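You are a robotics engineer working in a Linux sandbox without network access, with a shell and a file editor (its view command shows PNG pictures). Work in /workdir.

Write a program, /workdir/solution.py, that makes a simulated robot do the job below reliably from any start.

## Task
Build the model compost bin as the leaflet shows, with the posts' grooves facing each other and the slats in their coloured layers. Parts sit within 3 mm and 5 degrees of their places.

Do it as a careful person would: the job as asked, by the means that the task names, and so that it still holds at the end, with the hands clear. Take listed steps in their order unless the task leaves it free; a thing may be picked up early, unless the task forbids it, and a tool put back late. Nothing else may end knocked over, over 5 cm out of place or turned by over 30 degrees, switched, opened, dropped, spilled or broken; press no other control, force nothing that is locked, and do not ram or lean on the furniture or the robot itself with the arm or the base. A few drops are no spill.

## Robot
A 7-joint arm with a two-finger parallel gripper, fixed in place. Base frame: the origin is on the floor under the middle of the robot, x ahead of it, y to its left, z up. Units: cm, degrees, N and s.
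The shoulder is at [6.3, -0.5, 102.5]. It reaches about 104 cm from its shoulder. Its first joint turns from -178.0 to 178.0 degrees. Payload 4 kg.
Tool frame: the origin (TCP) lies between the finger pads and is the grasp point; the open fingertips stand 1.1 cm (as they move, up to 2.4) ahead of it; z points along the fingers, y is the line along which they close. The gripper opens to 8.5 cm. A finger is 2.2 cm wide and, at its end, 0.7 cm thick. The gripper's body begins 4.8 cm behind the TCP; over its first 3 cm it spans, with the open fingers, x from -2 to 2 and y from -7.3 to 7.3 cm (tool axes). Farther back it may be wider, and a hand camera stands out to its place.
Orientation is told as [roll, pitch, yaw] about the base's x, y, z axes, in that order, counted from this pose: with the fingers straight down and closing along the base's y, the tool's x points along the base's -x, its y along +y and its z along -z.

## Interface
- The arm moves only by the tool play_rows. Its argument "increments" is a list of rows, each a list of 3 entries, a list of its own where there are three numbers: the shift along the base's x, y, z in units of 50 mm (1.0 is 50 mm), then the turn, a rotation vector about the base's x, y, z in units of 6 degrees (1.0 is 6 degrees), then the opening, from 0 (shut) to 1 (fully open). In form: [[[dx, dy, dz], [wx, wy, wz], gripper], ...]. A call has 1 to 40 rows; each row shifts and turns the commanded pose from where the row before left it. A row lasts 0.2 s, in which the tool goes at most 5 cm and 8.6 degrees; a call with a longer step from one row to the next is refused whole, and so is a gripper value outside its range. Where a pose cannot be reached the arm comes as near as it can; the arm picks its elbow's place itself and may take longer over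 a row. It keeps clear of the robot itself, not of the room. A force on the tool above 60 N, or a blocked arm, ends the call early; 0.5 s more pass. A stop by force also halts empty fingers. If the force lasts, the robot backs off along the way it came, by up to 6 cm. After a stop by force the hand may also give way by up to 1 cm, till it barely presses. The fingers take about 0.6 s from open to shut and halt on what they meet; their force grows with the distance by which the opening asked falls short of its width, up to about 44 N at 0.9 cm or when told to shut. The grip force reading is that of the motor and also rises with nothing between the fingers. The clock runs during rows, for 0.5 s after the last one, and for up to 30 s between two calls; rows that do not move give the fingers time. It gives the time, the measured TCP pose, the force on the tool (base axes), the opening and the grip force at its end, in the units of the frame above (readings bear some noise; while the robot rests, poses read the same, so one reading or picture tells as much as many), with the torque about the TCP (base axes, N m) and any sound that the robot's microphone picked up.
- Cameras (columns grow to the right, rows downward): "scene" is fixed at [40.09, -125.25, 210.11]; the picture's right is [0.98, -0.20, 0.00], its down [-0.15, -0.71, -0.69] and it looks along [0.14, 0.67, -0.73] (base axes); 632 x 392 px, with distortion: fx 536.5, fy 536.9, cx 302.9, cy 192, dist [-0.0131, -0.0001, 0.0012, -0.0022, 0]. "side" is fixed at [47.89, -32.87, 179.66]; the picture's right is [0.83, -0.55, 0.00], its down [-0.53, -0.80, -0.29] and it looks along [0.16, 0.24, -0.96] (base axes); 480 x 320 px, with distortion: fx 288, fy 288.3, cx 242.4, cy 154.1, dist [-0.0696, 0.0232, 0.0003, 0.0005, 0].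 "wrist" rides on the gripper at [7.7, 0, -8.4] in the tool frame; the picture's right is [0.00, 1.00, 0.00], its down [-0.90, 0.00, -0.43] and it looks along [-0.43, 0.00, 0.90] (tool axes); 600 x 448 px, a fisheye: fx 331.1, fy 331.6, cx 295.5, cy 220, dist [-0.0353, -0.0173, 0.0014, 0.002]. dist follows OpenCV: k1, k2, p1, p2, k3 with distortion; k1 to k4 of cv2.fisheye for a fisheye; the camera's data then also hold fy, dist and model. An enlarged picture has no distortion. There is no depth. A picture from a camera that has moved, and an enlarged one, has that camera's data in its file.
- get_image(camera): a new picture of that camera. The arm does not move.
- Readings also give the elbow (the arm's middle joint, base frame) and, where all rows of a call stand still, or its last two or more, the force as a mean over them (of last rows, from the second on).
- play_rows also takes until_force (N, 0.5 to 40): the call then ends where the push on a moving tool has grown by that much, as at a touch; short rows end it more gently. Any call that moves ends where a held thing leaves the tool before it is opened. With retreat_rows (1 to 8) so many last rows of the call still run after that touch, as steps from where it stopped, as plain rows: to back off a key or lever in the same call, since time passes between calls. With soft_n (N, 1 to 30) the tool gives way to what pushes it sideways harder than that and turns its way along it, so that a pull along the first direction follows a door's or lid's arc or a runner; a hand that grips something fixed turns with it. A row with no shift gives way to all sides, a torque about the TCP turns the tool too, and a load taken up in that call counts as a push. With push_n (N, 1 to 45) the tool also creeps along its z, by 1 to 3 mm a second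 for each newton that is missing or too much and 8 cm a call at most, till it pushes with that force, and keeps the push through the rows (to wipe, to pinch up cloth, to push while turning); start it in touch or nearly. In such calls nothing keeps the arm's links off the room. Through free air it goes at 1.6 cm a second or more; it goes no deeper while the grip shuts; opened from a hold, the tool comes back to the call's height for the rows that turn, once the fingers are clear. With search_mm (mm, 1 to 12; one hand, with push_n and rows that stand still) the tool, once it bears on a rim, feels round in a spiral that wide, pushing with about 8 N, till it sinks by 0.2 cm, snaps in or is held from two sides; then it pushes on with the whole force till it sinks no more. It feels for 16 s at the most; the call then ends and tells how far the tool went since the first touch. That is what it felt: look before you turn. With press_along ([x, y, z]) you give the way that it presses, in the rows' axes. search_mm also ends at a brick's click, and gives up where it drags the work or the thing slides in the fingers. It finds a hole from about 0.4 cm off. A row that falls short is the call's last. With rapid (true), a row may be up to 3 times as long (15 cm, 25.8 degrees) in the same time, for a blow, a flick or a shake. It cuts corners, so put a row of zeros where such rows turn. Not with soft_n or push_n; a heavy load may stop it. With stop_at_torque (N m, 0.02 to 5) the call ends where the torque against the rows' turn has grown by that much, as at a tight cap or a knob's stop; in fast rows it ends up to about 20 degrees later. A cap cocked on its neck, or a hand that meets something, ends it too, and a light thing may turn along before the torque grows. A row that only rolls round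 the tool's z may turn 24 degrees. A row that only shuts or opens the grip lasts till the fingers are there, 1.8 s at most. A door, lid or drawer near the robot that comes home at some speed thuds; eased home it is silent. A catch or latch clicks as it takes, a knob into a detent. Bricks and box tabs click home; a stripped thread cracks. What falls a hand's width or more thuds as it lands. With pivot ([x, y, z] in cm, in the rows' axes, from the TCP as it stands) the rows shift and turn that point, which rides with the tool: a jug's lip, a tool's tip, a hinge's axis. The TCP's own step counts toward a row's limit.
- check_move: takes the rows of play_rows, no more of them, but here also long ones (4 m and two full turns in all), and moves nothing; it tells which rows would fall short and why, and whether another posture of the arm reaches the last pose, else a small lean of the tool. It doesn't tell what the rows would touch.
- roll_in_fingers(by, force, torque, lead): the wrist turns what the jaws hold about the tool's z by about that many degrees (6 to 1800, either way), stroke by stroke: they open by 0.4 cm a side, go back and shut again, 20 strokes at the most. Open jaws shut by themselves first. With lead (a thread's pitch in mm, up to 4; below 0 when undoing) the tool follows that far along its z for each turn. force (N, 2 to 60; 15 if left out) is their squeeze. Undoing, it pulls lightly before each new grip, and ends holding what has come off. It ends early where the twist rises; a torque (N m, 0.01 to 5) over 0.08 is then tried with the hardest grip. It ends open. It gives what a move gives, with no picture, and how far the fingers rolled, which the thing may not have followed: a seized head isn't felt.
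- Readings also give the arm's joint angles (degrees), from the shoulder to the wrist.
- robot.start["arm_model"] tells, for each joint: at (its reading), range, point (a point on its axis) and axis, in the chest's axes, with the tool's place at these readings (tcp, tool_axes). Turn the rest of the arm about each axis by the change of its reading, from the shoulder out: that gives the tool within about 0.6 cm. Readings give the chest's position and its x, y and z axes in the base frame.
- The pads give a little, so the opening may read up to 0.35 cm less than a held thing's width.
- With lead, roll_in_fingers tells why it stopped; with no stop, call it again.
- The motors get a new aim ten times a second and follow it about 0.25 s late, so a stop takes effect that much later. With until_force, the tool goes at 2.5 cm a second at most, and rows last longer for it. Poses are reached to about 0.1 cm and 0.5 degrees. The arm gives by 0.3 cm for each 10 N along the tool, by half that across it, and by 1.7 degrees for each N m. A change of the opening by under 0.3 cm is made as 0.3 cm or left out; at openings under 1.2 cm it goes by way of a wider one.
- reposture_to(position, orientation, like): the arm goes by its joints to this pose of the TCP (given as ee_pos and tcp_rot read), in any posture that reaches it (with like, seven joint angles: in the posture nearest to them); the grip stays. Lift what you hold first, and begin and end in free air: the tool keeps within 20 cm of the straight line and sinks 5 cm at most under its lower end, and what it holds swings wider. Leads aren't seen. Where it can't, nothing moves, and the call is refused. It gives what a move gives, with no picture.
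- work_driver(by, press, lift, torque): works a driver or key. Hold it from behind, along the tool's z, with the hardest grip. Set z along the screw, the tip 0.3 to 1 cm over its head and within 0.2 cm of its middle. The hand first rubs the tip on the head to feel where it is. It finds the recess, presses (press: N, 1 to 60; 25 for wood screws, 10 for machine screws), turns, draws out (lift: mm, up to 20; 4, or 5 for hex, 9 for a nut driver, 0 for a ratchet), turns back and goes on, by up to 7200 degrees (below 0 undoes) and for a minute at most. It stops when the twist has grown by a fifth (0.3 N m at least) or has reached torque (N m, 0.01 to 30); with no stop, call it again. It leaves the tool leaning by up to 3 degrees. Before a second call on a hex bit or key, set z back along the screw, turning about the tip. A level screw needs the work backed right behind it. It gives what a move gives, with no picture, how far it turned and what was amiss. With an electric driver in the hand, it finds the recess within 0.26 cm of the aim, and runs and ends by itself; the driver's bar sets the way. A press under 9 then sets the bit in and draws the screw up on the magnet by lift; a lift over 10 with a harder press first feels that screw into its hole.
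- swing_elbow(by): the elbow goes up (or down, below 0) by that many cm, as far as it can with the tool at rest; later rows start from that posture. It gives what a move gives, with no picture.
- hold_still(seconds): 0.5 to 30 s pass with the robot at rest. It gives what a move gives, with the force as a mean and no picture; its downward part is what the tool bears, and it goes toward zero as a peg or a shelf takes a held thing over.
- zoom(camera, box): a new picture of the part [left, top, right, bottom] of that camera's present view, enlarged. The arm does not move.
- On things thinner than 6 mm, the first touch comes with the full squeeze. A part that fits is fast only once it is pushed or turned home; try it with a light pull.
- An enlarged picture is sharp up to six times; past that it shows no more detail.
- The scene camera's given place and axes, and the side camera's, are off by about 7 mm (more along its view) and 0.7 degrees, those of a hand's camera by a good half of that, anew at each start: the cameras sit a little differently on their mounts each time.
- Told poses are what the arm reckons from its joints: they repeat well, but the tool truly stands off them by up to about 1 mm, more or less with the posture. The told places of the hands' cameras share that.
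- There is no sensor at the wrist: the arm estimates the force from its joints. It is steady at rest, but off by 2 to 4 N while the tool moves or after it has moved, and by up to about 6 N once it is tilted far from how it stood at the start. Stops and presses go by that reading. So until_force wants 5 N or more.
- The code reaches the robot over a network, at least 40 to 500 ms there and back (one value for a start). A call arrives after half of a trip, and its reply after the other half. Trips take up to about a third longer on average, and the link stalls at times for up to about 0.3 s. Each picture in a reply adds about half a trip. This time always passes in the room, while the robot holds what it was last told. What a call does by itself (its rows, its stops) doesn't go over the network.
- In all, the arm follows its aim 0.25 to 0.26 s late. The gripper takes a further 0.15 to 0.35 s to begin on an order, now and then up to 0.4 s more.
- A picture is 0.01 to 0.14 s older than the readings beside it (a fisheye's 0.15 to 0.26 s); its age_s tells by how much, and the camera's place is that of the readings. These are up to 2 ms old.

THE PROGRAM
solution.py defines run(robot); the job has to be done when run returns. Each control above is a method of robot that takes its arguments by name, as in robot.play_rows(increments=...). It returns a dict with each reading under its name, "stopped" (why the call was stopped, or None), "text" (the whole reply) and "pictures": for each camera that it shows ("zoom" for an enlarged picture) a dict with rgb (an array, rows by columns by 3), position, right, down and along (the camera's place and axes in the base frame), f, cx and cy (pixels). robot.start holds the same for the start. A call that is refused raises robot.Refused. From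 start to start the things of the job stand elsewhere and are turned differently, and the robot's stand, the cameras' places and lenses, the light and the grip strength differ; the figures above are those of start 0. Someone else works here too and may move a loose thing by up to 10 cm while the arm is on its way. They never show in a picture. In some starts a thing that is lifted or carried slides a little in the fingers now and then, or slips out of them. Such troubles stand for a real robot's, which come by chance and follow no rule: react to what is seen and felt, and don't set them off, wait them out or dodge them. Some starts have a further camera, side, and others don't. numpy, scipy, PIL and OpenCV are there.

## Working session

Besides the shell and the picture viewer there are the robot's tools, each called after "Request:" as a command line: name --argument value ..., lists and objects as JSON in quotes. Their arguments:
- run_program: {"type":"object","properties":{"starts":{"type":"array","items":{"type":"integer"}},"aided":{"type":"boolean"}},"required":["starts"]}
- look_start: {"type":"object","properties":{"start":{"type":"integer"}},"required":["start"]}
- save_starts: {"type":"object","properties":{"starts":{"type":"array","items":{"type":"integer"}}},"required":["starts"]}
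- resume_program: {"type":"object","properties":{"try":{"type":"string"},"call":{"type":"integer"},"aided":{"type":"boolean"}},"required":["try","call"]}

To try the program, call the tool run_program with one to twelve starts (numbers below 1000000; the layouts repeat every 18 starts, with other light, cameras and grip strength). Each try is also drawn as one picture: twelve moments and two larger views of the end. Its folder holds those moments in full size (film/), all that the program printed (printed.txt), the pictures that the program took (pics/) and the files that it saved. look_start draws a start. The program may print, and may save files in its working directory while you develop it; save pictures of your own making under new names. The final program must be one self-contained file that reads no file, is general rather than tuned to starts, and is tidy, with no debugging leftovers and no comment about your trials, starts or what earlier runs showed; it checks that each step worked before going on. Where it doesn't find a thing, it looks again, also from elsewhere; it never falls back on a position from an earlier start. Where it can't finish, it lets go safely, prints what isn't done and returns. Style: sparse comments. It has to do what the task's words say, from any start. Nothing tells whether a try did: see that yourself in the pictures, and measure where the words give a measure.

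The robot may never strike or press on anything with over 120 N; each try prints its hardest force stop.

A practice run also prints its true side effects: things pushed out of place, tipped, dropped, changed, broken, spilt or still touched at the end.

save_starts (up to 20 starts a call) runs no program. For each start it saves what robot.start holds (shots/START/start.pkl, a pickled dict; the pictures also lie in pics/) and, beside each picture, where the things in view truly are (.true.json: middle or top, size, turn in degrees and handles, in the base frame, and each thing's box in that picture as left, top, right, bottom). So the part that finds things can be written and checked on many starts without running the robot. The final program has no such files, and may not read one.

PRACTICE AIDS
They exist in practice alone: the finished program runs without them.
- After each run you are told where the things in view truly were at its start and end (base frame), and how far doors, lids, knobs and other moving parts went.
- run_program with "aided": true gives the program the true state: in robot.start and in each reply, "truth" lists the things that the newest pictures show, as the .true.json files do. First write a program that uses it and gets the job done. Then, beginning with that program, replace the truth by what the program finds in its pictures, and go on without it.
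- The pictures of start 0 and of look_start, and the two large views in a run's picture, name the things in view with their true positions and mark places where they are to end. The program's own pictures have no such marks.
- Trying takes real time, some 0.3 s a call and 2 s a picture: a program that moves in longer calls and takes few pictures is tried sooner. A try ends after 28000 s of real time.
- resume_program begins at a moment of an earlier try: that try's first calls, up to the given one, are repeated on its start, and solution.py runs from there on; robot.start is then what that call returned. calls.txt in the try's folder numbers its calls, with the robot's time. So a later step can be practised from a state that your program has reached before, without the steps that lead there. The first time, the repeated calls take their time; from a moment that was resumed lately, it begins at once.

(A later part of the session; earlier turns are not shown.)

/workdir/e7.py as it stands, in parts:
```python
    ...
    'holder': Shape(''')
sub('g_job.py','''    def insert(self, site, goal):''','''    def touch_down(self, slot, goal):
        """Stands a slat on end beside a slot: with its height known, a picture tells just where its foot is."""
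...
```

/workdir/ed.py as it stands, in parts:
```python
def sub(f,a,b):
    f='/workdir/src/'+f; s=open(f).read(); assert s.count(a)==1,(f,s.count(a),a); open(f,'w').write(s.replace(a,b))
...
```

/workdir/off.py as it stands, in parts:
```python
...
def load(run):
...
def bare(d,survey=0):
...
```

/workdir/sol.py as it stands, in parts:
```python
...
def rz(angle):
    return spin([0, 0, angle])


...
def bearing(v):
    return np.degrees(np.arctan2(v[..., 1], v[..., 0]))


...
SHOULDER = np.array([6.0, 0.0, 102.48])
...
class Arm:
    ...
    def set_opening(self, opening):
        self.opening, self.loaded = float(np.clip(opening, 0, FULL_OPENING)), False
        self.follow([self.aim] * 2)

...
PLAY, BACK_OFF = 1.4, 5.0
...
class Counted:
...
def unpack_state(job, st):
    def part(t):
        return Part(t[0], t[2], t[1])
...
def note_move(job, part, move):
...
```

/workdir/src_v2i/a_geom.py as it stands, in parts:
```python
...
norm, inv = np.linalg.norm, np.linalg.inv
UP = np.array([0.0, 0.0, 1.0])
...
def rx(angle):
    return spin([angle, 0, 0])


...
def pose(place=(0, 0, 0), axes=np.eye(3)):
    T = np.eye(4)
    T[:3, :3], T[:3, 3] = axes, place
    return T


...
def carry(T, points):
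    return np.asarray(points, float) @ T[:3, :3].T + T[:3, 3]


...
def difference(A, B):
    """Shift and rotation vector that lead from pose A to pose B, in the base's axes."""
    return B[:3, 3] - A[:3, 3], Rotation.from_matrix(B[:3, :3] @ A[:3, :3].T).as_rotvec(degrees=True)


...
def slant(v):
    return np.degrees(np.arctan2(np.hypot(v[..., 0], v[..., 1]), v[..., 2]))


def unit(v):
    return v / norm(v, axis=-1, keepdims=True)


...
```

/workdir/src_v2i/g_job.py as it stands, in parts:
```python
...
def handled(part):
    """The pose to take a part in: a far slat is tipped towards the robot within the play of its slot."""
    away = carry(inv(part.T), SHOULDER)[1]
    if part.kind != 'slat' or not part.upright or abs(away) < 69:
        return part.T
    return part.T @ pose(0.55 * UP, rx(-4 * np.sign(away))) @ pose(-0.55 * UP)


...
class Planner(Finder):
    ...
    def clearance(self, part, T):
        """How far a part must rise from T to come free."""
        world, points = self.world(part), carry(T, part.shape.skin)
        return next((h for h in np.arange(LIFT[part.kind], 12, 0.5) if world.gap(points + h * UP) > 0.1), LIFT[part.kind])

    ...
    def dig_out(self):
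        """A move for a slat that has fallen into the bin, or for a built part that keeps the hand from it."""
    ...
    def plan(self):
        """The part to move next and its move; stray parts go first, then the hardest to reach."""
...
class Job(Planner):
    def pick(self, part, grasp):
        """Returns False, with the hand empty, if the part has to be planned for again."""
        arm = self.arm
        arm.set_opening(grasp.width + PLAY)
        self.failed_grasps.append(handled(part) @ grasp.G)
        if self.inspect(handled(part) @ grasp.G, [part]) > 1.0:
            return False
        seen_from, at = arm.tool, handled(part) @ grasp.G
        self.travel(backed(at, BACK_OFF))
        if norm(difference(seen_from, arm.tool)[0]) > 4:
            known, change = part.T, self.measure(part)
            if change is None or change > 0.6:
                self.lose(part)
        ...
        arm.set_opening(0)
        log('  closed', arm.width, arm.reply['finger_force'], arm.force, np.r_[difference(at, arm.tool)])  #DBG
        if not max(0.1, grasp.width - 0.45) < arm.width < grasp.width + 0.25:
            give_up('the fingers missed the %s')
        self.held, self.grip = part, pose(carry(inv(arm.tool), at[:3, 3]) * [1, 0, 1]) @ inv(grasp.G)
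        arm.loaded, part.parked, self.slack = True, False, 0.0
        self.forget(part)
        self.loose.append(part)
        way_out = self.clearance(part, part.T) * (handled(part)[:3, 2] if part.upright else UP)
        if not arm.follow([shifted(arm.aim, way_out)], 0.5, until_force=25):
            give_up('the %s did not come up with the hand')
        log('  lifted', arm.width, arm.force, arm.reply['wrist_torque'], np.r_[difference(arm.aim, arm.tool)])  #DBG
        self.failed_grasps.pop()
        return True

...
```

View /workdir/runs/039_start122/film.png

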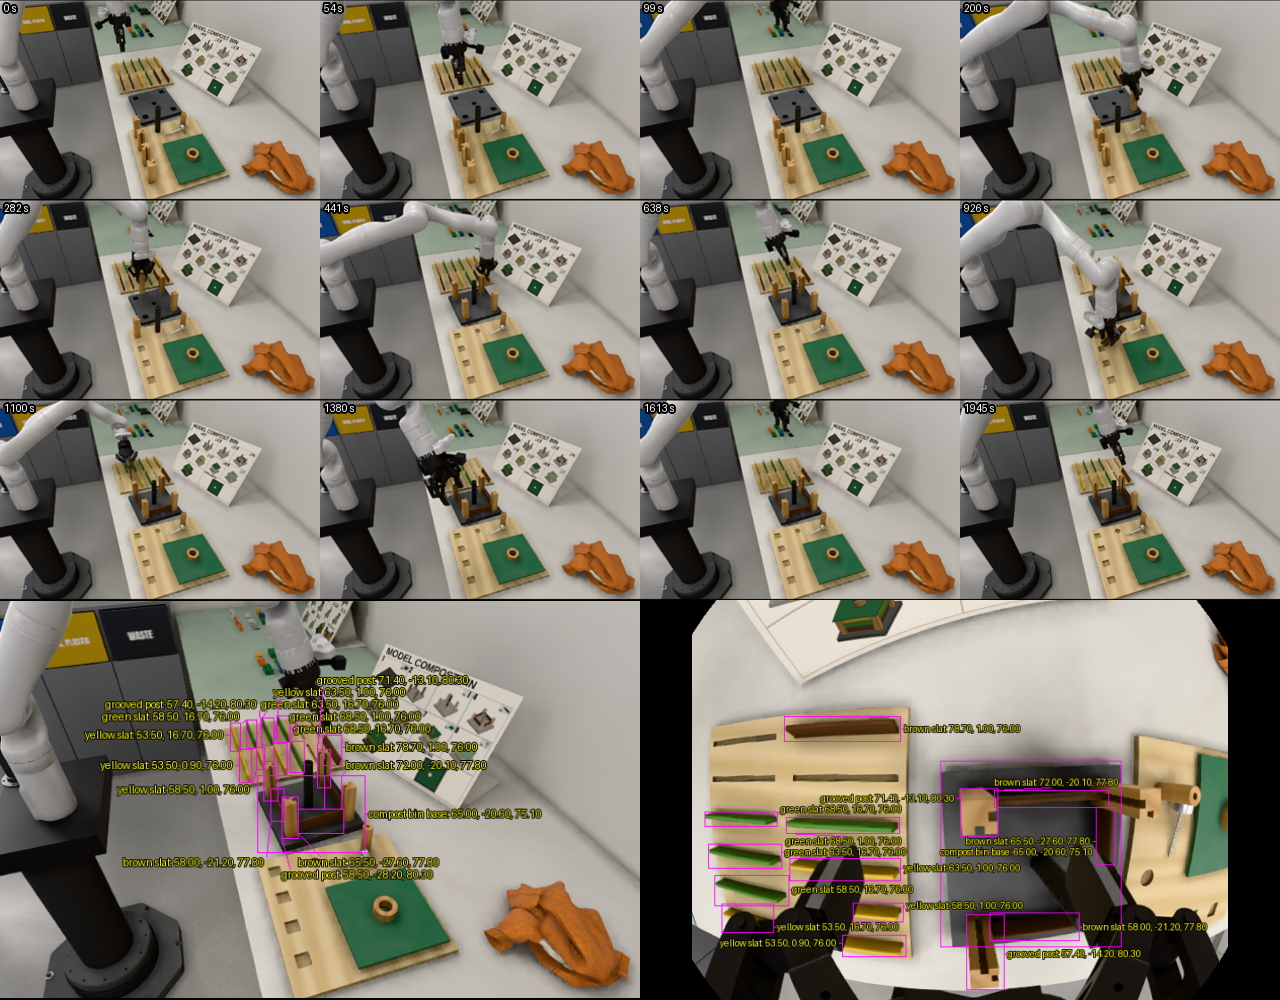

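```bash
cd /workdir && cat src/f_scene.py
```

```text
# ---------------------------------------------------------------- looking at the table

# Spreads of a guessed pose, along and about three axes.
RESTING = np.array([0.6, 0.6, 0.06, 0.3, 0.3, 6.0])
FITTED = np.array([0.6, 0.6, 0.15, 0.6, 0.6, 6.0])
IN_GROOVES = np.array([0.02, 0.3, 0.3, 0.3, 2.0, 1.0])
FREE = np.array([1.0, 1.0, 1.0, 10.0, 10.0, 10.0])
IN_HAND = np.array([0.5, 0.04, 0.5, 0.5, 5.0, 0.5])
IN_WIDE_HAND = IN_HAND * [1, 1, 1, 6, 1, 6]
FLAT = ('base', 'rack', 'tray')
TABLE_TOP = block((20, 130), (-100, 100), (60, TABLE))
KIT = {('lid', None): 1, ('tube', None): 1, ('post', None): 4, **{('slat', c): 4 for c in COLOURS}, ('thermometer', None): 1}
RECESSES = {'post': 'socket', 'tube': 'hole', 'slat': 'slot'}
MARKS = {
    'post': np.array(rectangle(1.4, 1.4, POST_H) + rectangle(0.7, 0.7, POST_H)),
    'tube': ring(1.25, TUBE_H, 8)[:, 0],
    'slat': strokes(rectangle(6.6, 0.4, SLAT_H), 1.5)[:, 0],
    'lid': np.r_[ring(2.3, LID_H + COLLAR_H, 12)[:, 0], strokes(rectangle(8.8, 8.8, LID_H), 6)[:, 0]],
    'thermometer': np.r_[ring(DIAL_R, DIAL_H / 2, 8)[:, 0], np.outer([-2, -4, -6, -7], UP)],
    'socket': strokes(rectangle(1.5, 1.5, 0), 1.0)[:, 0],
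    'hole': ring(1.4, 0, 12)[:, 0],
    'slot': np.concatenate([strokes(rectangle(6.6, y, 0), 2.0)[:, 0] for y in (0.2, 0.6)]),
}


def marks(part):
    """The points of a part that a picture must show to measure it."""
    whole = part.kind in RECESSES and not part.upright or part.kind not in MARKS
    return part.skin[::5] if whole else carry(part.T, MARKS[part.kind])


def over(part, points, margin=0.0):
    """Whether points lie above a flat part."""
    return (np.abs(carry(inv(part.T), points)[..., :2]) < part.shape.solids[0][1][:2] + margin).all(-1)


def along(axis):
    return rz(bearing(axis)) @ ry(slant(axis))


class Scene:
    """The robot's knowledge of the table, and the means to look at it."""

    def __init__(self, robot):
        self.robot, self.arm = robot, Arm(robot)
        self.mount, self.calibrated = np.zeros(6), False
        self.lens = View(robot.get_image(camera='wrist')['pictures']['wrist'], self.mount)
        keep_shot(robot.last['pictures']['wrist'], self)  #DBG
        self.camera = inv(self.arm.tool) @ self.lens.told
        self.base, self.fixtures, self.loose, self.built, self.homes = None, [], [], {}, []
        self.held = self.grip = self.white = None
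        self.lost, self.unsure, self.slack, self.farthest = {}, True, 0.0, 0.0

    def parts(self):
        return [p for p in [self.base, *self.fixtures, *self.loose, *self.built.values()] if p and p is not self.held]

    def flats(self):
        return [p for p in self.parts() if p.kind in FLAT]

    def screens(self, *without):
        return [s for p in self.parts() if p not in without for s in p.solids(0.03 if p.kind in FLAT else 0.08)]

    def back(self):
        """Where the leaflet may begin: behind the boards, and behind any place where a part has lain."""
        return max(max([p.skin[:, 0].max() for p in self.fixtures], default=82.0) + 3, self.farthest + 1)

    def front(self):
        """How near to the robot the table is sure to come."""
        return max(p.skin[:, 0].min() for p in self.fixtures if p.kind in FLAT) - 4

    def world(self, *without):
        """Everything the hand must avoid."""
        solids = [TABLE_TOP] + placed(pose([self.back(), 0, TABLE], ry(-48)), [block((0, 40), (-45, 40), (-20, 0))])
        return Solids(solids + [s for p in self.parts() if p not in without
                                for s in p.solids(0.25 if p.kind in ('post', 'tube', 'holder') and p.upright else 0.0)])

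    def floor(self, point):
        flats = [p for p in self.parts() if (p.kind in FLAT or p.kind == 'lid') and over(p, point)]
        return max([p.T[2, 3] + (LID_H if p.kind == 'lid' else 0) for p in flats], default=TABLE)

    def hazard(self, points):
        """How bad it is if the held part falls here: near the table's edge, off the boards, or into the bin."""
        boards = np.concatenate([p.skin for p in self.flats()])
        outside = np.maximum(boards.min(0) + [11, 5, 0] - points, points - boards.max(0) + 4)[..., :2].max(-1).clip(0)
        return (outside / 3) ** 2 + 4 * over(self.base, points, -3.5) * bool(self.held and self.held.kind == 'slat')

    def forget(self, part):
        self.loose = [p for p in self.loose if p is not part]
        self.built = {key: p for key, p in self.built.items() if p is not part}

    def lose(self, part):
        """Takes a part off the map, to be looked for round its last pose."""
        self.forget(part)
        self.lost[part.name], part.hints = part, [part.T] + part.hints[:2]

    def load(self):
        return carry(self.grip, self.held.shape.skin) if self.held else np.zeros((0, 3))

    def body(self):
        """The hand and its load, which may hang farther out by `slack`."""
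        return np.concatenate([hand_skin(self.arm.width)] + [self.load() + s * UP for s in {0.0, self.slack}])

    def travel(self, goal):
        start, body, world = self.arm.tool, self.body(), self.world()
        gap = min(world.gap(carry(T, body)) for T in (start, goal))
        ceiling = max([p.skin[:, 2].max() + 2.5 for p in self.parts()] + [TABLE + 18])
        for margin in (min(1.5, 0.8 * gap), min(0.1, gap - 0.05)):
            way = start, goal, body, world, margin
            path = hop(*way) or self.held and low_route(*way, self.load(), self.hazard) or high_route(*way, ceiling)
            if path:
                break
        else:
            raise Trouble('no clear way for the arm')
        note_path(self, path)  #DBG
        pace = 3.0 if self.held else 4.5
        if len(path) > 3:
            self.arm.move(*path[:-1], pace=pace)
            self.arm.raise_elbow()
            path = path[-1:]
        self.arm.move(*path, pace=3.0)

    def in_the_way(self, tool, with_load=True):
        load = placed(tool @ self.grip, self.held.shape.solids, 0.08) if self.held and with_load else []
        return placed(tool, hand_solids(self.arm.width), 0.1 if with_load else 0.0) + load

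    def lens_at(self, tool):
        self.lens.told = tool @ self.camera
        return self.lens.remount(self.mount)

    def picture(self, points=None, margin=0.8, with_load=True):
        """A picture of the hand camera, enlarged round the points if there are any."""
        if points is None:
            shot = self.robot.get_image(camera='wrist')['pictures']['wrist']
        else:
            lens = self.lens_at(self.arm.tool)
            uv = np.clip(lens.project(points), 0, lens.size)
            half = np.clip(np.ptp(uv, axis=0).max() / 2 + margin * lens.scale(points).max(), 50, lens.size.min() / 2 - 1)
            centre = np.clip((uv.min(0) + uv.max(0)) / 2, half, lens.size - half)
            box = [int(x) for x in np.r_[centre - half, centre + half]]
            shot = self.robot.zoom(camera='wrist', box=box)['pictures']['zoom']
        keep_shot(shot, self)  #DBG
        return View(shot, self.mount, self.in_the_way(self.arm.tool, with_load), self.white)

    def facing(self, point, axes, distance, side=0.0):
        """The tool pose that has the point in the middle of the free part of the picture."""
        return pose(point - axes @ (self.camera[:3, 3] + [-0.19 * distance, side, 0.98 * distance]), axes)

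    def views_of(self, points, stances, margin=0.8):
        """Enlarged pictures from stances given as heading (from the robot's), lean, side step and distance."""
        centre, world, views = points.mean(0), self.world(), []
        for heading, lean, side, distance in stances:
            for change, more in itertools.product((0, 10, -10, 20, -20, 30), (0, -3, 3, -6, 7)):
                turn = bearing(centre - SHOULDER) + heading
                T = self.facing(centre, attitude(turn, lean + change * np.cos(np.radians(heading))), distance + more, side)
                if strain(T) < 2 and world.gap(carry(T, self.body())) > 2.5:
                    self.travel(T)
                    views.append(self.picture(points, margin))
                    break
        if not views:
            raise Trouble('no place to look from')
        return views

    def vantage(self, tool, landmarks, skip=0):
        """A pose near `tool`, turned like it, from which the landmarks are in plain view."""
        points = np.concatenate([marks(p) for p in landmarks]) + 0.12 * UP
        ahead, body, world = unit(tool[:3, 0] * [1, 1, 0]), self.body(), self.world()
        axes, screens = np.stack([ahead, np.cross(UP, ahead), UP]), self.screens(*landmarks)
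        steps = itertools.product((0, -4, 4, -8, -13), (0, 3.5, -3.5, 7, -7, 12, -12, 18, -18), (2.5, 5, 8, 11, 15, 20))
        found = []
        for step in sorted(steps, key=norm):
            if len(found) > skip and norm(step) / 40 > sorted(f[0] for f in found)[skip]:
                break
            T = shifted(tool, np.array(step) @ axes)
            if strain(T) > 3.5:
                continue
            lens = self.lens_at(T)
            hidden = ~lens.covers(lens.project(points), 12) | Solids(screens + self.in_the_way(T)).hide(lens.eye, points)
            cost = norm(step) / 40 + 2.5 * hidden.mean() + (max(0, slant(lens.eye - points.mean(0)) - 20) / 40) ** 2
            if self.held:
                cost += step[2] / 40 + self.hazard(carry(T, self.load().mean(0))) / 20
            if world.gap(carry(T, body)) > 1.8:
                found.append((cost, T))
        if len(found) <= skip:
            raise Trouble('no place to look from')
        return sorted(found, key=lambda f: f[0])[skip][1]

    def judge(self, part, views, found, others):
        """Edges confirm a part only as far as its colour is there too."""
        T, share = found
        if part.material not in ALIKE or part in self.built.values():
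            return T, share
        colour = colour_share(views, part.material, part.shape, T, others)
        log('        colour %s %.2f edges %.2f' % (part.name, colour, share))  #DBG
        return T, share * min(1.0, 0.1 + colour / 0.7)

    def refit(self, part, views, span=0.6, turns=(0,), sigma=RESTING, twins=yaws(1)):
        """Best pose of a part near its believed one, and how well the pictures confirm it."""
        others = self.screens(part, *(self.flats() if part.kind in RECESSES.values() else ()))
        frame = pose(marks(part).mean(0), rz(bearing(part.T[:3, 0])))
        if part.kind in FLAT or part.kind in RECESSES.values():
            sigma = sigma * [1, 1, 0, 0, 0, 1]
        guesses = [frame @ turned(rz(a)) @ inv(frame) @ part.T @ S for a in turns for S in twins]
        step = max(0.05, span / 12)
        guesses = [part.T] + scan(views, part.shape, guesses, span, step, others, min(4, len(guesses)))
        fits = [fit(views, part.shape, T, sigma, others, 2.5 * step, pose(marks(Part(part.kind, T)).mean(0), frame[:3, :3]))
                for T in guesses]
        T, share = max((self.judge(part, views, f, others) for f in fits), key=lambda f: f[1])  #DBG
        show('refit ' + part.name, views, part.shape, part.T, T, others, share)  #DBG
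        return T, share  #DBG
        return max((self.judge(part, views, f, others) for f in fits), key=lambda f: f[1])

    def measure(self, part, fitted=False):
        """Updates a part from an enlarged picture; returns how far it was off, or None if it is not there."""
        views = [self.picture(marks(part), 1.2)]
        built = part in self.built.values()
        twins = yaws(4 if part.kind == 'post' and part.upright and not built else 1)
        sigma = RESTING if not (fitted or built) else IN_GROOVES if part.kind == 'slat' else FITTED
        T, share = self.refit(part, views, 0.6, (0,), sigma, twins)
        if share < 0.7:
            wider = self.refit(part, views, 1.5, range(-12, 13, 3), sigma, twins)
            T, share = wider if wider[1] > share + 0.15 else (T, share)
        # A shadow matches a slot in good part, and so does a post that is upside down or has risen in its socket.
        if share < {'slot': 0.7, 'post': 0.8 if fitted else 0.65 if built else 0.5}.get(part.kind, 0.5):
            return None
        shift, turn = difference(part.T, T)
        part.T = T
        return norm(shift) + norm(turn) / 10

    def inspect(self, tool, landmarks, fitted=False):
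        """Measures the landmarks from near a tool pose, if need be from a second place."""
        for skip in (0, 6):
            self.travel(self.vantage(tool, landmarks, skip))
            changes = [self.measure(p, fitted) for p in landmarks]
            if None not in changes:
                return max(changes)
        part = landmarks[changes.index(None)]
        self.unsure |= part not in self.loose
        if part.kind in TWINS:
            self.lose(part)
        raise Trouble('the %s is not where it was' % part.name)

    def pads(self):
        return self.arm.tool @ pose([0, 0, fingertip(self.arm.width) - 1.0])

    def measure_grip(self, levelled=False):
        """Finds how the held part sits between the fingers; returns whether it clearly sits as it did."""
        part, tool, pads, wide = self.held, self.arm.tool, self.pads(), self.arm.width > 2.7
        T, lens = tool @ self.grip, self.lens_at(tool)
        sigma = IN_WIDE_HAND if wide or part.kind == 'thermometer' else IN_HAND
        if wide and part.kind == 'thermometer':
            views = [self.picture(carry(T, np.r_[part.shape.skin, ring(2.5, -STEM_L, 8)[:, 0]]), 0.5, False)]
            found, share = fit_by_tip(views[0], T, sigma, pads)
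            if share < 0.55:
                found, share = fit_held(views, SHAPES['dial'], T, sigma, pads)
        else:
            lens.hand = self.in_the_way(tool, False)
            views = [self.picture(carry(T, lens.visible(part.shape, T, ()).mean(1)), 0.5, False)]
            found, share = fit_held(views, part.shape, T, sigma, pads, levelled)
        keep_grip(part, T, sigma, pads, found, self)  #DBG
        show('grip ' + part.name, views, part.shape, T, found, (), share, pads)  #DBG
        if share < (0.58 if part.kind in ('post', 'slat') else 0.45):
            self.slack = 3.5
            raise Trouble('cannot see how the %s is held' % part.name)
        self.grip, self.slack = inv(tool) @ found, 0.0
        shift, turn = difference(T, found)
        return share > 0.85 and norm(shift) + norm(turn) / 12 < 0.2

    def swung(self):
        """Whether the held thermometer has turned in the fingers, as it may with no force felt if its tip misses the tube."""
        T, shape = self.arm.tool @ self.grip, SHAPES['dial']
        views = [self.picture(carry(T, shape.skin), 0.8, False)]
        found = fit_held(views, shape, T, IN_WIDE_HAND, self.pads())[0]
        show('swung', views, shape, T, found, (), 0, self.pads())  #DBG
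        return norm(difference(T, found)[1]) > 11


# ---------------------------------------------------------------- finding the parts

ALL_ROUND = [(0, 45, 0, 24), (0, 20, 13, 23), (0, -8, 0, 24), (0, 20, -13, 23)]
< truncated lines 282-328 >
...)):
                part = Part(kind, np.eye(4), colour)
                if not self.search(self.lost.get(part.name, part), views):
                    break
        show_all(self, views)  #DBG

    def overview(self, aside):
        views = []
        for x, y, heading in ((62, 20, 8), (64, -10, -4), (60, -38, -14)):
            axes = attitude(heading, 10)
            T = lifted(pose([x - aside, y + aside, TABLE + 50] - axes @ self.camera[:3, 3], axes), 0)
            if not self.base and not views:
                self.arm.move(raised(self.arm.tool, max(0, TABLE + 34 - self.arm.tool[2, 3])))
                self.arm.reposture(T)
            self.travel(T)
            views.append(self.picture())
        self.white = table_white(views)
        for v in views:
            v.white = self.white
        return views

    def base_by_colour(self, views):
        zone = over(self.base, GROUND, 13.0) if self.calibrated else True
        spots = peaks(plan_view(views, 'base', [TABLE + BASE_H]) * zone, (10, 10), range(0, 90, 3), 1, 0.15)
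        if not spots:
            raise Trouble('the base is not in view')
        return raised(spots[0][0], TABLE + BASE_H)

    def find_base(self, views):
        """Finds the base, and on it how the hand's camera truly sits."""
        self.base = Part('base', self.base_by_colour(views))
        close = self.views_of(carry(self.base.T, rectangle(10, 10, 0)), [
            (0, 24, 0, 33), (0, 8, 9, 32), (75, 15, 0, 32), (135, -3, 0, 31), (0, 8, -9, 32), (-75, 15, 0, 32),
            (-135, -3, 0, 31)], 1.5)
        result = calibrate(close, self.base.T, self.mount)
        log('calibration', len(close), result and (result[0], result[1][:3, 3], bearing(result[1][:3, 0]), result[2]))  #DBG
        if result is None or result[2] > 0.04:
            raise Trouble('the base did not show well enough to calibrate the camera')
        self.mount, self.base.T, self.calibrated = result[0], result[1], True
        for v in views:
            v.remount(self.mount)

    def check_base(self, views):
        """Follows the base, with what is built on it, if it has been moved."""
        before = self.base.T
        for again in (False, True):
            if again:
                self.move_base(nearest(self.base_by_colour(views) @ yaws(4), before))
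            close = self.views_of(carry(self.base.T, rectangle(10, 10, 0)), [(0, 24, 0, 36), (0, 8, 10, 35), (0, 8, -10, 35)], 3.0)
            views += close
            for span, turns in ((0.6, (0,)), (3.0, range(-8, 9, 2))):
                T, share = self.refit(self.base, close, span, turns)
                if share > (0.35 if norm(difference(before, T)[0]) < 0.3 else 0.55):
                    return self.move_base(T)
        self.move_base(before)
        raise Trouble('the base is not in view')

    def move_base(self, T):
        for part in self.built.values():
            part.T = T @ inv(self.base.T) @ part.T
        self.base.T = T

    def confirm(self, kind, spots, height, views, count, colour=None, turns=(0,), span=0.9, least=0.5):
        """The best-fitting parts of a kind at the spots found by colour."""
        found = []
        for T, score in spots:
            part = Part(kind, raised(T, height), colour)
            near = [v for v in views if v.covers(v.project(part.middle))]
            if near and (kind in FLAT or all(norm(part.middle - p.middle) > 1.5 for p in self.parts())):
                part.T, share = self.refit(part, sorted(near, key=lambda v: -v.scale(part.middle))[:4], span, turns)
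                log('      colour %.2f' % score, T[:2, 3])  #DBG
                if share > least:
                    found.append((share + score / 2, part))
        best = []
        for _, part in sorted(found, key=lambda f: -f[0]):
            if len(best) < count and all(norm(part.middle - p.middle) > 2.0 for p in best):
                best.append(part)
        return best

    def find_standing(self, views):
        """Finds the parts that stand on the boards, and remembers the recesses that hold them."""
        boards, foot = [p for p in self.fixtures if p.kind in FLAT], BOARD_TOP - SLOT_DEPTH
        zone = np.any([over(p, GROUND, 1.0) for p in boards], 0)

        def wanted(kind, colour=None):
            return self.missing(kind, colour) * (Part(kind, None, colour).name not in self.lost)

        def standing(material, heights, half, turns, count):
            return peaks(plan_view(views, material, BOARD_TOP + np.array(heights)) * zone, half, turns, count + 1, 0.15)

        if self.missing('lid'):
            for T, score in peaks(plan_view(views, 'lid', [BOARD_TOP + LID_FOOT + LID_H]), (8.7, 8.7), range(0, 90, 3), 1, 0.4):
                self.loose += self.confirm('lid', [(T, score)], self.floor(T[:3, 3]) + LID_FOOT, views, 1, None, range(-3, 4))
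        if wanted('tube'):
            self.loose += self.confirm('tube', standing('tube', (2, 5, 8, 11), (0.9, 0.9), [0], 1), foot, views, 1)
        if wanted('post'):
            spots = standing('post', (2, 5, 8), (1.1, 1.1), [0], 5)
            self.loose += self.confirm('post', spots, foot, views, wanted('post'), None, range(0, 360, 6), 1.4)
            spots = [s for s in spots if all(norm((s[0][:3, 3] - p.middle)[:2]) > 3 for p in self.loose)]
            self.fixtures += self.confirm('holder', spots, BOARD_TOP, views, 3 - len(self.fixtures))
        for colour in COLOURS:
            if wanted('slat', colour):
                spots = standing(colour, [2.2], (6.35, 0.4), range(0, 180, 3), 4)
                self.loose += self.confirm('slat', spots, foot, views, wanted('slat', colour), colour, range(-2, 3), least=0.4)
        for part, board in itertools.product(self.loose, boards):
            if (part.kind in RECESSES and part.upright and over(board, part.middle) and part.T[2, 3] < foot + SLOT_DEPTH / 2
                    and all(norm(p.T[:2, 3] - part.T[:2, 3]) > 2 for p in self.recesses())):
                self.homes.append((RECESSES[part.kind], board.kind, inv(board.T) @ raised(part.T, SLOT_DEPTH)))

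    def recesses(self):
        return [Part(kind, board.T @ T) for kind, on, T in self.homes for board in self.fixtures if board.kind == on]

    def spots(self, part, plan, count, contrast):
        """The places that stand out in a map, with those first where the part is likely to be."""
        if part.name in self.lost:
            likely = norm((GROUND - part.middle)[..., :2], axis=-1) < 15
        else:
            likely = np.any([over(p, GROUND, 4.0) for p in self.fixtures if p.kind == ('rack' if part.colour else 'tray')], 0)
        zone = np.any([over(p, GROUND, 25.0 if part.name in self.lost else 5.0) for p in self.flats()], 0)
        plan = plan * zone * (GROUND[..., 0] < self.back()) * np.where(likely, 1.0, 0.3)
        found = peaks(plan, (1.6, 1.6), [0], count, 0.01, contrast)
        log('spots', part.name, [(T[:2, 3], round(s, 3)) for T, s in found])  #DBG
        return [T[:3, 3] for T, _ in found]

    def search(self, part, views):
        """Examines the places where the pictures show something unknown in the part's colour."""
        if part.kind == 'thermometer':
            return self.search_thermometer(part, views, 5)
        known = [s for p in self.parts() if p.material in ALIKE[part.material] for s in p.solids(0.2)]
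        plan = sum(plan_view(views, part.material, [TABLE + h], known) for h in (0.8, 2.2, 3.6))
        places = self.spots(part, plan, 4, 0.3) + [part.middle] * (part.name in self.lost)
        return any(self.examine(part, place) for place in places)

    def search_thermometer(self, part, views, count):
        """Steel has no colour of its own: it shows by edges that no known thing accounts for."""
        plates = [p for p in self.parts() if p.kind in FLAT + ('lid',)]
        outlines = np.concatenate([carry(raised(p.T, -depth), p.shape.lines) for p in plates + self.recesses()
                                   for depth in np.arange(0, {'base': BASE_H, 'lid': 0}.get(p.kind, BOARD_H) + 0.3, 0.45)])
        known = [s for p in self.parts() if p not in plates for s in p.solids(0.3)]
        cues = {v: strange_edges(v, outlines) for v in views if v.fisheye is None}
        plan = np.max([plan_view(cues, cues.get, [TABLE + h], known) for h in (1.2, 2.6, 4.0)], 0)
        if ('lid',) in self.built:
            lid = self.built['lid',]
            plan = np.where(over(lid, GROUND), plan_view(cues, cues.get, [lid.T[2, 3] + 2.4]), plan)
        return any(self.locate_thermometer(part, place) for place in self.spots(part, plan, count, 0.3))

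    def keep(self, part, T, share):
        """Puts a part on the map if the pictures confirm it and it rests on something."""
        solid = skin(part.shape.solids[:1 if part.kind == 'thermometer' else None], 0.4)
        gap = Solids(self.screens() + [TABLE_TOP]).gap(carry(T, solid))
        log('   keep', part.name, '%.2f gap %.2f' % (share, gap), carry(T, part.shape.middle), T[:3, 0], T[:3, 2], true_place(self, part, T))  #DBG
        if share < 0.5 or not (-1.7 if part.kind != 'thermometer' else -0.5) < gap < 0.4:
            return False
        part.T = T
        self.farthest = max(self.farthest, part.skin[:, 0].max())
        self.loose.append(part)
        self.lost.pop(part.name, None)
        return True

    def examine(self, part, place):
        """Looks from four sides for a part that lies any way up near a place."""
        if part.kind == 'thermometer':
            around = np.array([*place[:2], self.floor(place)]) + ring(14, 0, 8)[:, 0]
            return (self.locate_thermometer(part, part.T[:3, 3])
                    or self.search_thermometer(part, self.views_of(around, WIDE_ROUND, 0), 2))
        things = [p for p in self.parts() if p.kind not in FLAT + ('lid',)]
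        alike, screens = ([s for p in things if (p.material in ALIKE[part.material]) == same for s in p.solids(0.15)]
                          for same in (True, False))
        for reach in (11.0, 9.0):
            centre = np.array([*place[:2], self.floor(place) + max(1.5, part.shape.middle[2])])
            views = self.views_of(centre + ring(reach, 0, 8)[:, 0], ALL_ROUND, 0)
            votes = [evidence(v, part.material, alike, screens) for v in views]
            found = lump(views, votes, centre, self.world())
            note_lump(self, part, views, votes, centre, found)  #DBG
            if found is None:
                return False
            place, axes = found
            if norm((place - centre)[:2]) < 4:
                break
        return self.keep(part, *self.pose_of(part, views, votes, place, axes[0 if part.kind == 'lid' else 2]))

    def pose_of(self, part, views, votes, middle, axis):
        """Pose of a part from its rough middle and axis. Its top is up, or else away from where its foot came down."""
        shape, others = part.shape, self.screens()

        def wedged(T):
            """By how much a slat would sit deeper in a board than a slot allows at its lean."""
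            points = carry(T, shape.skin)
            depth = max((p.T[2, 3] - points[over(p, points, -0.4), 2]).max(initial=0) for p in self.flats())
            return max(0.0, depth * abs(T[2, 1]) - 0.25) if part.kind == 'slat' else 0.0

        upwards = axis[2] if abs(axis[2]) > 0.5 else axis @ (middle - [*part.T[:2, 3], middle[2]] + part.T[:3, 2])
        frame = pose(middle, along(axis if upwards > 0 else -axis))
        period, posture = {'slat': (180, ry(-90)), 'tube': (1, rz(0))}.get(part.kind, (90, rz(0)))
        guesses = [frame @ turned(rz(a) @ posture) @ pose(-shape.middle) for a in range(0, period, 30)]
        covers = sorted((cover_best(views, votes, shape, T, self.floor(middle), wedged) for T in guesses), key=lambda c: -c[1])
        twins = POST_TURNS if part.kind == 'post' else yaws(1)
        guesses = [T @ S for T, score in covers[:3] if score >= covers[0][1] - 0.3 * abs(covers[0][1]) for S in twins]
        T, share = max((self.judge(part, views, fit(views, shape, T, FREE, others, 0.4), others) for T in guesses + part.hints),
                       key=lambda f: f[1] - wedged(f[0]))
        if part.kind == 'slat' and abs(T[2, 1]) > 0.97:
            middle = carry(T, shape.middle)
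            flat = shifted(resting(shape, rz(bearing(T[:3, 0])) @ rx(90)), [*middle[:2], self.floor(middle)])
            flat, flat_share = self.judge(part, views, fit(views, shape, flat, RESTING, others), others)
            if flat_share > share - 0.3 + abs(carry(flat, shape.middle) - middle)[2] / 2:
                T, share = flat, flat_share
        show('examine ' + part.name, views, shape, covers[0][0], T, others, share, always=True)  #DBG
        return T @ FLIP[part.kind] if part.kind == 'slat' and T[2, 2] < 0 else T, share

    def lying_poses(self, head, world):
        """The poses in which the thermometer can rest with its dial near a place."""
        origins = np.array([*head[:2], 200.0]) + ring(1.5, 0, 8)[:, 0]
        for floor in {round(z, 1) for z in 200 - world.hit(origins, -UP)}:
            yield pose([*head[:2], floor + DIAL_H], rx(180))
            for heading, tilt in itertools.product(range(0, 360, 8), (14.5, 7, 0, -7, -13, 22, 30, 37)):
                T = pose([*head[:2], floor + DIAL_R + 0.1], rz(heading) @ ry(90 - tilt)) @ pose(-DIAL_H / 2 * UP)
                if -0.6 < world.gap(carry(T, STEM)) < (0.9 if tilt else 9):
                    yield T

    def locate_thermometer(self, part, place):
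        """Finds the thermometer, lying or standing on its dial, from the place of its head."""
        head, world, others = np.array([*place[:2], self.floor(place) + DIAL_R]), self.world(), self.screens()
        views = self.views_of(head + ring(7.0, 0, 8)[:, 0], [(0, 22, 0, 25), (65, 0, 0, 25), (-65, 0, 0, 25)], 0)
        solid = self.world(*(p for p in self.parts() if p.kind in ('holder', 'tube')))

        def merit(found):
            """Counts the confirmed edges, so that a pose gains nothing by hiding its stem."""
            T, share = found
            return (share - 0.35) * sum(len(v.visible(part.shape, T, others)) for v in views) + 30 * solid.gap(carry(T, STEM), 0)

        fits = [fit(views, part.shape, T, FREE, others, 0.4) for T in part.hints]
        guesses = [raised(p.T, HOLDER_H) for p in self.fixtures if p.kind == 'holder' and norm(p.T[:2, 3] - head[:2]) < 4]
        for span, step in ((2.6, 0.2), (0.8, 0.1)):
            guesses = scan(views, part.shape, guesses + list(self.lying_poses(head, world)), span, step, others, 6)
            fits += [fit(views, part.shape, T, FREE, others, 2 * step) for T in guesses]
            T, share = max(fits, key=merit)
            head, guesses = carry(T, DIAL_H / 2 * UP), []
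        DBG['fits'] = [(merit(f), *f) for f in fits]  #DBG
        show('thermometer', views, part.shape, T, T, others, share)  #DBG
        return norm(head[:2] - place[:2]) < 5 and self.keep(part, pose(T[:3, 3], along(T[:3, 2])), share)
```

```bash
cd /workdir && cat t_200.py; cat build.py; sed -n 150,214p src/z_dbg.py; python ends.py 039
```

```text
from off import *
sol.log=print
import sys
for run,call in (('038_start200',210),('038_start202',221),('038_start202',253),('038_start206',366),('038_start207',324),('038_start201',9999),('036_start110',9999),('034_start110',384)):
    d=load(run); j=bare(d,[]); unpack_state(j,d['states'][max(c for c in d['states'] if c<=call)]); j.arm.width=8.5
    t=time.time()
    try:
        p,m=j.dig_out() or j.plan(); print(run,end=' '); note_move(j,p,m)
    except Trouble as e: print(run,e)
    print('   took %.0f'%(time.time()-t))
import glob,sys,re
dev='--final' not in sys.argv
txt=''.join(open(f).read() for f in sorted(glob.glob('/workdir/src/[a-y]_*.py')))
if dev:
    import os
    txt+=''.join(open(f).read() for f in sorted(glob.glob('/workdir/src/z_*.py')))
    open('/workdir/sol.py','w').write(txt)
    if '--drops' in sys.argv:
        txt=txt.replace('DROPS = {}','DROPS = dict(%s)'%sys.argv[sys.argv.index('--drops')+1])
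    if '--swings' in sys.argv: txt=txt.replace('SWINGS = []','SWINGS = [%s]'%sys.argv[sys.argv.index('--swings')+1])
    if '--upset' in sys.argv: txt=txt.replace('UPSET = False','UPSET = True')
    if '--stop' in sys.argv: txt=txt.replace('while self.to_do() and','while len(self.built) < %s and self.to_do() and'%sys.argv[sys.argv.index('--stop')+1])
    if '--resume' in sys.argv:
        import pickle,base64
        run,call=sys.argv[sys.argv.index('--resume')+1:][:2]
        st=pickle.load(open(f'/workdir/runs/{run}/dbg.pkl','rb'))['states']
        k=max(c for c in st if c<=int(call)); print('state of call',k,'built',len(st[k]['built']))
        txt=txt.replace('RESUME = None','RESUME = %r'%base64.b64encode(pickle.dumps((st[k],'--stale' in sys.argv))))
else:
    txt=''.join(l for l in txt.splitlines(True) if '#DBG' not in l)
    txt=txt.replace('        reason = job.build()\n        job.finish()','    reason = job.build()\n    job.finish()')
if '--lib' not in sys.argv: open('/workdir/solution.py','w').write(txt)
print(len(txt.splitlines()),'lines')
        cost, grasp, goal, site = move
        at = job.arm.tool if job.held else part.T @ grasp.G
        log('==', site.key or 'rest z%.0f %s' % (slant(goal[:3, 2]), goal[:2, 3]), part.name, part.middle, 'z%.0f' % slant(part.T[:3, 2]), 'cost %.1f' % cost,
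            'leans %.0f %.0f' % tuple((180 - slant(T[:3, 2])) * np.sign(T[2, 0] + 0.001) for T in (at, goal @ grasp.G)), 'w %.1f' % grasp.width, grasp.G[:3, 3],
            't', job.arm.reply['time_s'], 'real %.0f' % (time.time() - DBG['t0']), 'call', DBG['calls'])


DROPS = {}


def note_path(job, path):
    """Practice harness: lets go of the load somewhere along chosen carries."""
    if not job.held or len(path) < 4:
        return
    low = [carry(T, job.load())[:, 2].min() - TABLE for T in path]
    log('   carry', len(path), 'heights %.1f %.1f %.1f' % (min(low), np.median(low), max(low)))
    seed = int(abs(job.robot.start['ee_pos'][0] * 1000 + job.mount[0] * 1e6))
    rng = DBG.setdefault('rng', np.random.default_rng(seed))
    name = job.held.kind
    if job.held.upright and rng.random() < DROPS.get(name, 0) and DBG.get('dropped', 0) < DROPS.get('most', 99):
        DBG['dropped'] = DBG.get('dropped', 0) + 1
        k = int(rng.integers(1, len(path) + 1))
        arm = job.arm
        rows = []
        for A, B in zip([arm.aim] + path[:k], path[:k]):
            shift, turn = difference(A, B)
            n = int(max(norm(shift) / 3.0, norm(turn) / 8)) + 1
            rows += [[(shift / n / 5).tolist(), (turn / n / 6).tolist(), 0.0]] * n
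        for r in range(max(0, len(rows) - 2), len(rows)):
            rows[r] = rows[r][:2] + [min(1.0, (arm.width + 1.5) / FULL_OPENING)]
        rows += [[[0, 0, 0], [0, 0, 0], rows[-1][2]]] * 4 + [[[0, 0, 0], [0, 0, 0], 0.0]] * 5
        for r in range(0, len(rows), 40):
            arm.read(job.robot.play_rows(increments=rows[r:r + 40]))
        arm.aim = arm.tool
        log('   HARNESS dropped the', job.held.name, 'at', k, 'of', len(path), arm.tool[:3, 3], 'height %.1f' % low[k - 1])
        raise Trouble('harness drop')


UPSET = False


SWINGS = []
plain_lower = Job.lower


def harness_lower(job, goal, depth):
    if job.held.kind == 'thermometer' and depth and SWINGS:
        a = SWINGS.pop(0)
        log('   HARNESS tilt', a)
        job.arm.move(job.pads() @ turned(ry(a)) @ inv(job.pads()) @ job.arm.aim)
    return plain_lower(job, goal, depth)


Job.lower = harness_lower


def upset(job, steady):
    if not UPSET or job.held.kind != 'slat':
        return steady
    rng = np.random.default_rng(DBG['calls'])
    pads = pose([0, 0, fingertip(job.arm.width) - 1.0])
    x, z, p = rng.uniform(-0.25, 0.25), rng.uniform(-0.4, 0.4), rng.uniform(-4, 4)
    log('   upset %.2f %.2f %.1f' % (x, z, p))
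    job.grip = pads @ pose([x, 0, z], ry(p)) @ inv(pads) @ job.grip
    return False
```

```bash
cd /workdir && grep -n "def unit" -A3 src/a_geom.py && python - <<'EOF'
from ed import *
sub('g_job.py', '''    away = carry(inv(part.T), SHOULDER)[1]
    if part.kind != 'slat' or not part.upright or abs(away) < 69:
        return part.T
    return part.T @ pose(0.55 * UP, rx(-4 * np.sign(away))) @ pose(-0.55 * UP)
''', '''    away = (SHOULDER - part.middle) @ unit(part.T[:3, 1] * [1, 1, 0])
    if part.kind != 'slat' or slant(part.T[:3, 2]) > 20 or abs(away) < 69:
        return part.T
    return part.T @ pose(0.55 * UP, rx(slant(part.T[:3, 1]) - 90 - 4 * np.sign(away))) @ pose(-0.55 * UP)
''')
sub('g_job.py', '''        arm = self.arm
        arm.set_opening(grasp.width + PLAY)
        self.failed_grasps.append''', '''        arm, tipping = self.arm, norm(difference(part.T, handled(part))[1])
        opening = grasp.width + PLAY + max(0.0, tipping - 5) / 11
        arm.set_opening(opening)
        self.failed_grasps.append''')
sub('g_job.py', '''            arm.set_opening(grasp.width + PLAY)
            self.held = None''', '''            arm.set_opening(opening)
            self.held = None''')
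sub('g_job.py', '''        way_out = self.clearance(part, part.T) * (handled(part)[:3, 2] if part.upright else UP)
''', '''        way_out = self.clearance(part, part.T) * (handled(part)[:3, 2] if tipping > 0.1 else UP)
''')
EOF
python build.py --lib && cat > t_122.py <<'EOF'
from off import *
sol.log=print
for run,call in (('039_start122',222),('039_start122',246),('039_start122',444),('039_start122',507),('039_start122',575)):
    d=load(run); j=bare(d,[]); k=max(c for c in d['states'] if c<=call); unpack_state(j,d['states'][k]); j.arm.width=8.5
    t=time.time()
    try:
        p,m=j.dig_out() or j.plan(); print(run,k,end=' '); note_move(j,p,m); print(handled(p).round(2))
    except Trouble as e: print(run,e)
    print('   took %.0f'%(time.time()-t))
print(sorted(d['states']))
EOF
python t_122.py
```

```text
82:def unit(v):
83-    return v / norm(v, axis=-1, keepdims=True)
84-
85-
2447 lines
039_start122 213 == ('slat', 3, 0) brown slat [78.76  0.9  75.9 ] z15 cost 1.3 leans 21 15 w 0.6 [-1.37  0.    4.07] t 0 real 3 call 0
[[-0.   -1.   -0.07 78.52]
 [ 1.   -0.    0.    0.9 ]
 [-0.   -0.07  1.   74.34]
 [ 0.    0.    0.    1.  ]]
   took 3
039_start122 237 == ('slat', 3, 0) brown slat [78.76  0.9  75.9 ] z15 cost 1.3 leans 21 15 w 0.6 [-1.37  0.    4.07] t 0 real 6 call 0
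[[-0.   -1.   -0.07 78.52]
 [ 1.   -0.    0.    0.9 ]
 [-0.   -0.07  1.   74.34]
 [ 0.    0.    0.    1.  ]]
   took 3
039_start122 444 == ('slat', 2, 0) brown slat [78.76  0.9  75.9 ] z15 cost 1.4 leans 21 15 w 0.6 [-1.37  0.    4.07] t 0 real 7 call 0
[[-0.   -1.   -0.07 78.52]
 [ 1.   -0.    0.    0.9 ]
 [-0.   -0.07  1.   74.34]
 [ 0.    0.    0.    1.  ]]
   took 1
039_start122 507 == ('slat', 2, 0) brown slat [78.76  0.9  75.9 ] z15 cost 1.4 leans 21 15 w 0.6 [-1.37  0.    4.07] t 0 real 8 call 0
[[-0.   -1.   -0.07 78.52]
 [ 1.   -0.    0.    0.9 ]
 [-0.   -0.07  1.   74.34]
 [ 0.    0.    0.    1.  ]]
   took 1
039_start122 575 == ('slat', 2, 0) brown slat [78.75  0.9  75.93] z15 cost 1.3 leans 21 15 w 0.6 [-1.37  0.    4.07] t 0 real 9 call 0
[[-0.   -1.   -0.07 78.51]
 [ 1.   -0.    0.01  0.89]
 [-0.01 -0.07  1.   74.37]
 [ 0.    0.    0.    1.  ]]
   took 1
[62, 85, 109, 134, 163, 190, 213, 237, 261, 281, 308, 341, 374, 407, 444, 475, 507, 575, 642, 711, 779, 847]
```

View /workdir/view/ends.png

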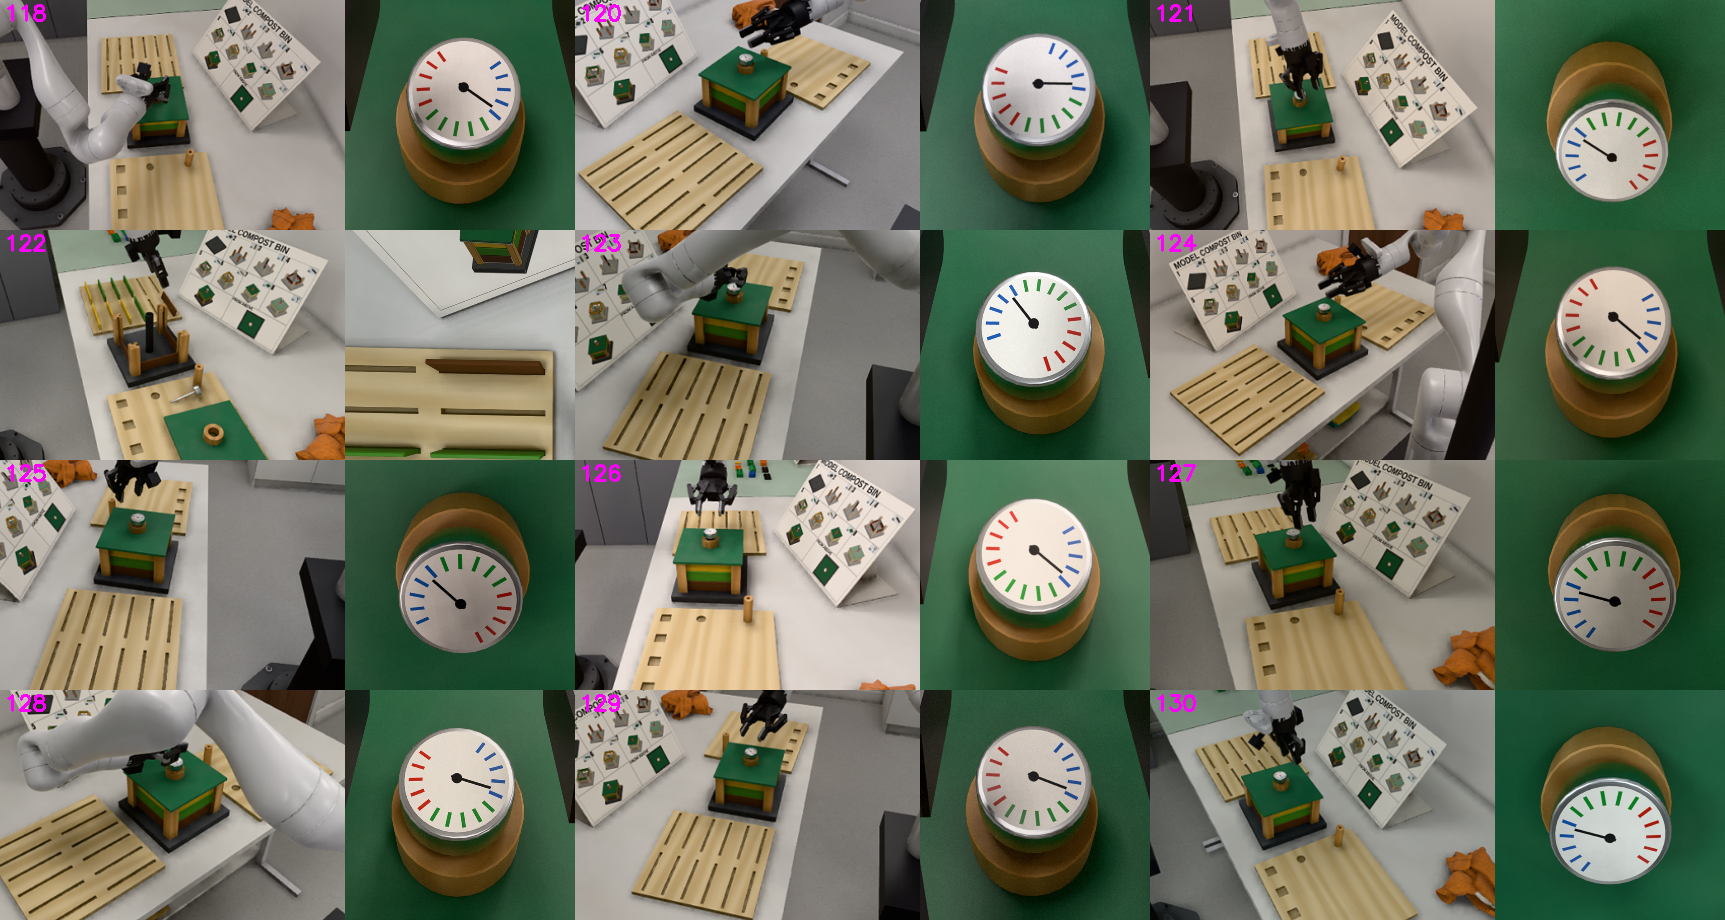

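```bash
cd /workdir && python - <<'EOF'
from ed import *
sub('g_job.py', "away = (SHOULDER - part.middle) @ unit(part.T[:3, 1] * [1, 1, 0])", "away = (SHOULDER - part.middle) @ rz(bearing(part.T[:3, 0]))[:, 1]")
sub('g_job.py', '''        way_out = self.clearance(part, part.T) * (handled(part)[:3, 2] if tipping > 0.1 else UP)
''', '''        axis = handled(part)[:3, 2]
        way_out = self.clearance(part, part.T) * (axis if slant(axis) < 8 else UP)
''')
EOF
python build.py --resume 039_start122 507 --stop 9
```

```text
state of call 507 built 8
2448 lines
```

Request:
resume_program --try "039_start122" --call 507

```text
start 122: the program ran to its end; ended at 1374 s after 34 calls; force stops 0; side effects: none; picture: runs/040_start122/film.png
truly, at the start (base frame, cm): compost bin base middle [65.0, -20.6, 75.1], turned -86.0 degrees; brown slat middle [73.5, 1.0, 76.0], turned -90.0 degrees; brown slat middle [78.5, 1.0, 76.0], turned -90.0 degrees; brown slat middle [53.5, 1.0, 76.0], turned -90.0 degrees; brown slat middle [58.5, 1.0, 76.0], turned -90.0 degrees; green slat middle [58.5, 16.7, 76.0], turned -90.0 degrees; green slat middle [63.5, 16.7, 76.0], turned -90.0 degrees; green slat middle [68.5, 16.7, 76.0], turned -90.0 degrees; green slat middle [68.5, 1.0, 76.0], turned -90.0 degrees; yellow slat middle [53.5, 16.7, 76.0], turned -90.0 degrees; yellow slat middle [78.5, 16.7, 76.0], turned -90.0 degrees; yellow slat middle [63.5, 1.0, 76.0], turned -90.0 degrees; yellow slat middle [73.5, 16.7, 76.0], turned -90.0 degrees; grooved post middle [52.7, -36.8, 79.9], turned 0.0 degrees; grooved post middle [52.6, -43.6, 79.9], turned -90.0 degrees; grooved post middle [52.6, -50.4, 79.9], turned 180.0 degrees
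truly, at the end (base frame, cm): compost bin base middle [65.0, -20.6, 75.1], turned -86.0 degrees; brown slat middle [72.0, -20.1, 77.8], turned -86.0 degrees; brown slat middle [64.5, -13.7, 77.8], turned -176.0 degrees; brown slat middle [65.5, -27.6, 77.8], turned -176.0 degrees; brown slat middle [58.0, -21.3, 77.8], turned -86.0 degrees; green slat middle [58.5, 16.7, 76.0], turned -90.0 degrees; green slat middle [63.5, 16.7, 76.0], turned -90.0 degrees; green slat middle [68.5, 16.7, 76.0], turned -90.0 degrees; green slat middle [68.5, 1.0, 76.0], turned -90.0 degrees; yellow slat middle [53.5, 16.7, 76.0], turned -90.0 degrees; yellow slat middle [53.5, 0.9, 76.0], turned 90.0 degrees; yellow slat middle [63.5, 1.0, 76.0], turned -90.0 degrees; yellow slat middle [58.5, 1.0, 76.0], turned -90.0 degrees; grooved post middle [58.5, -28.2, 80.3], turned 4.0 degrees; grooved post middle [57.5, -14.2, 80.3], turned -86.0 degrees; grooved post middle [71.5, -13.1, 80.3], turned -175.0 degrees
built 9 real 53 s waiting 47 sim 1373.4 pics 7
Not done (no headway): green slat, green slat, green slat, green slat, yellow slat, yellow slat, yellow slat, yellow slat, lid, thermometer
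```

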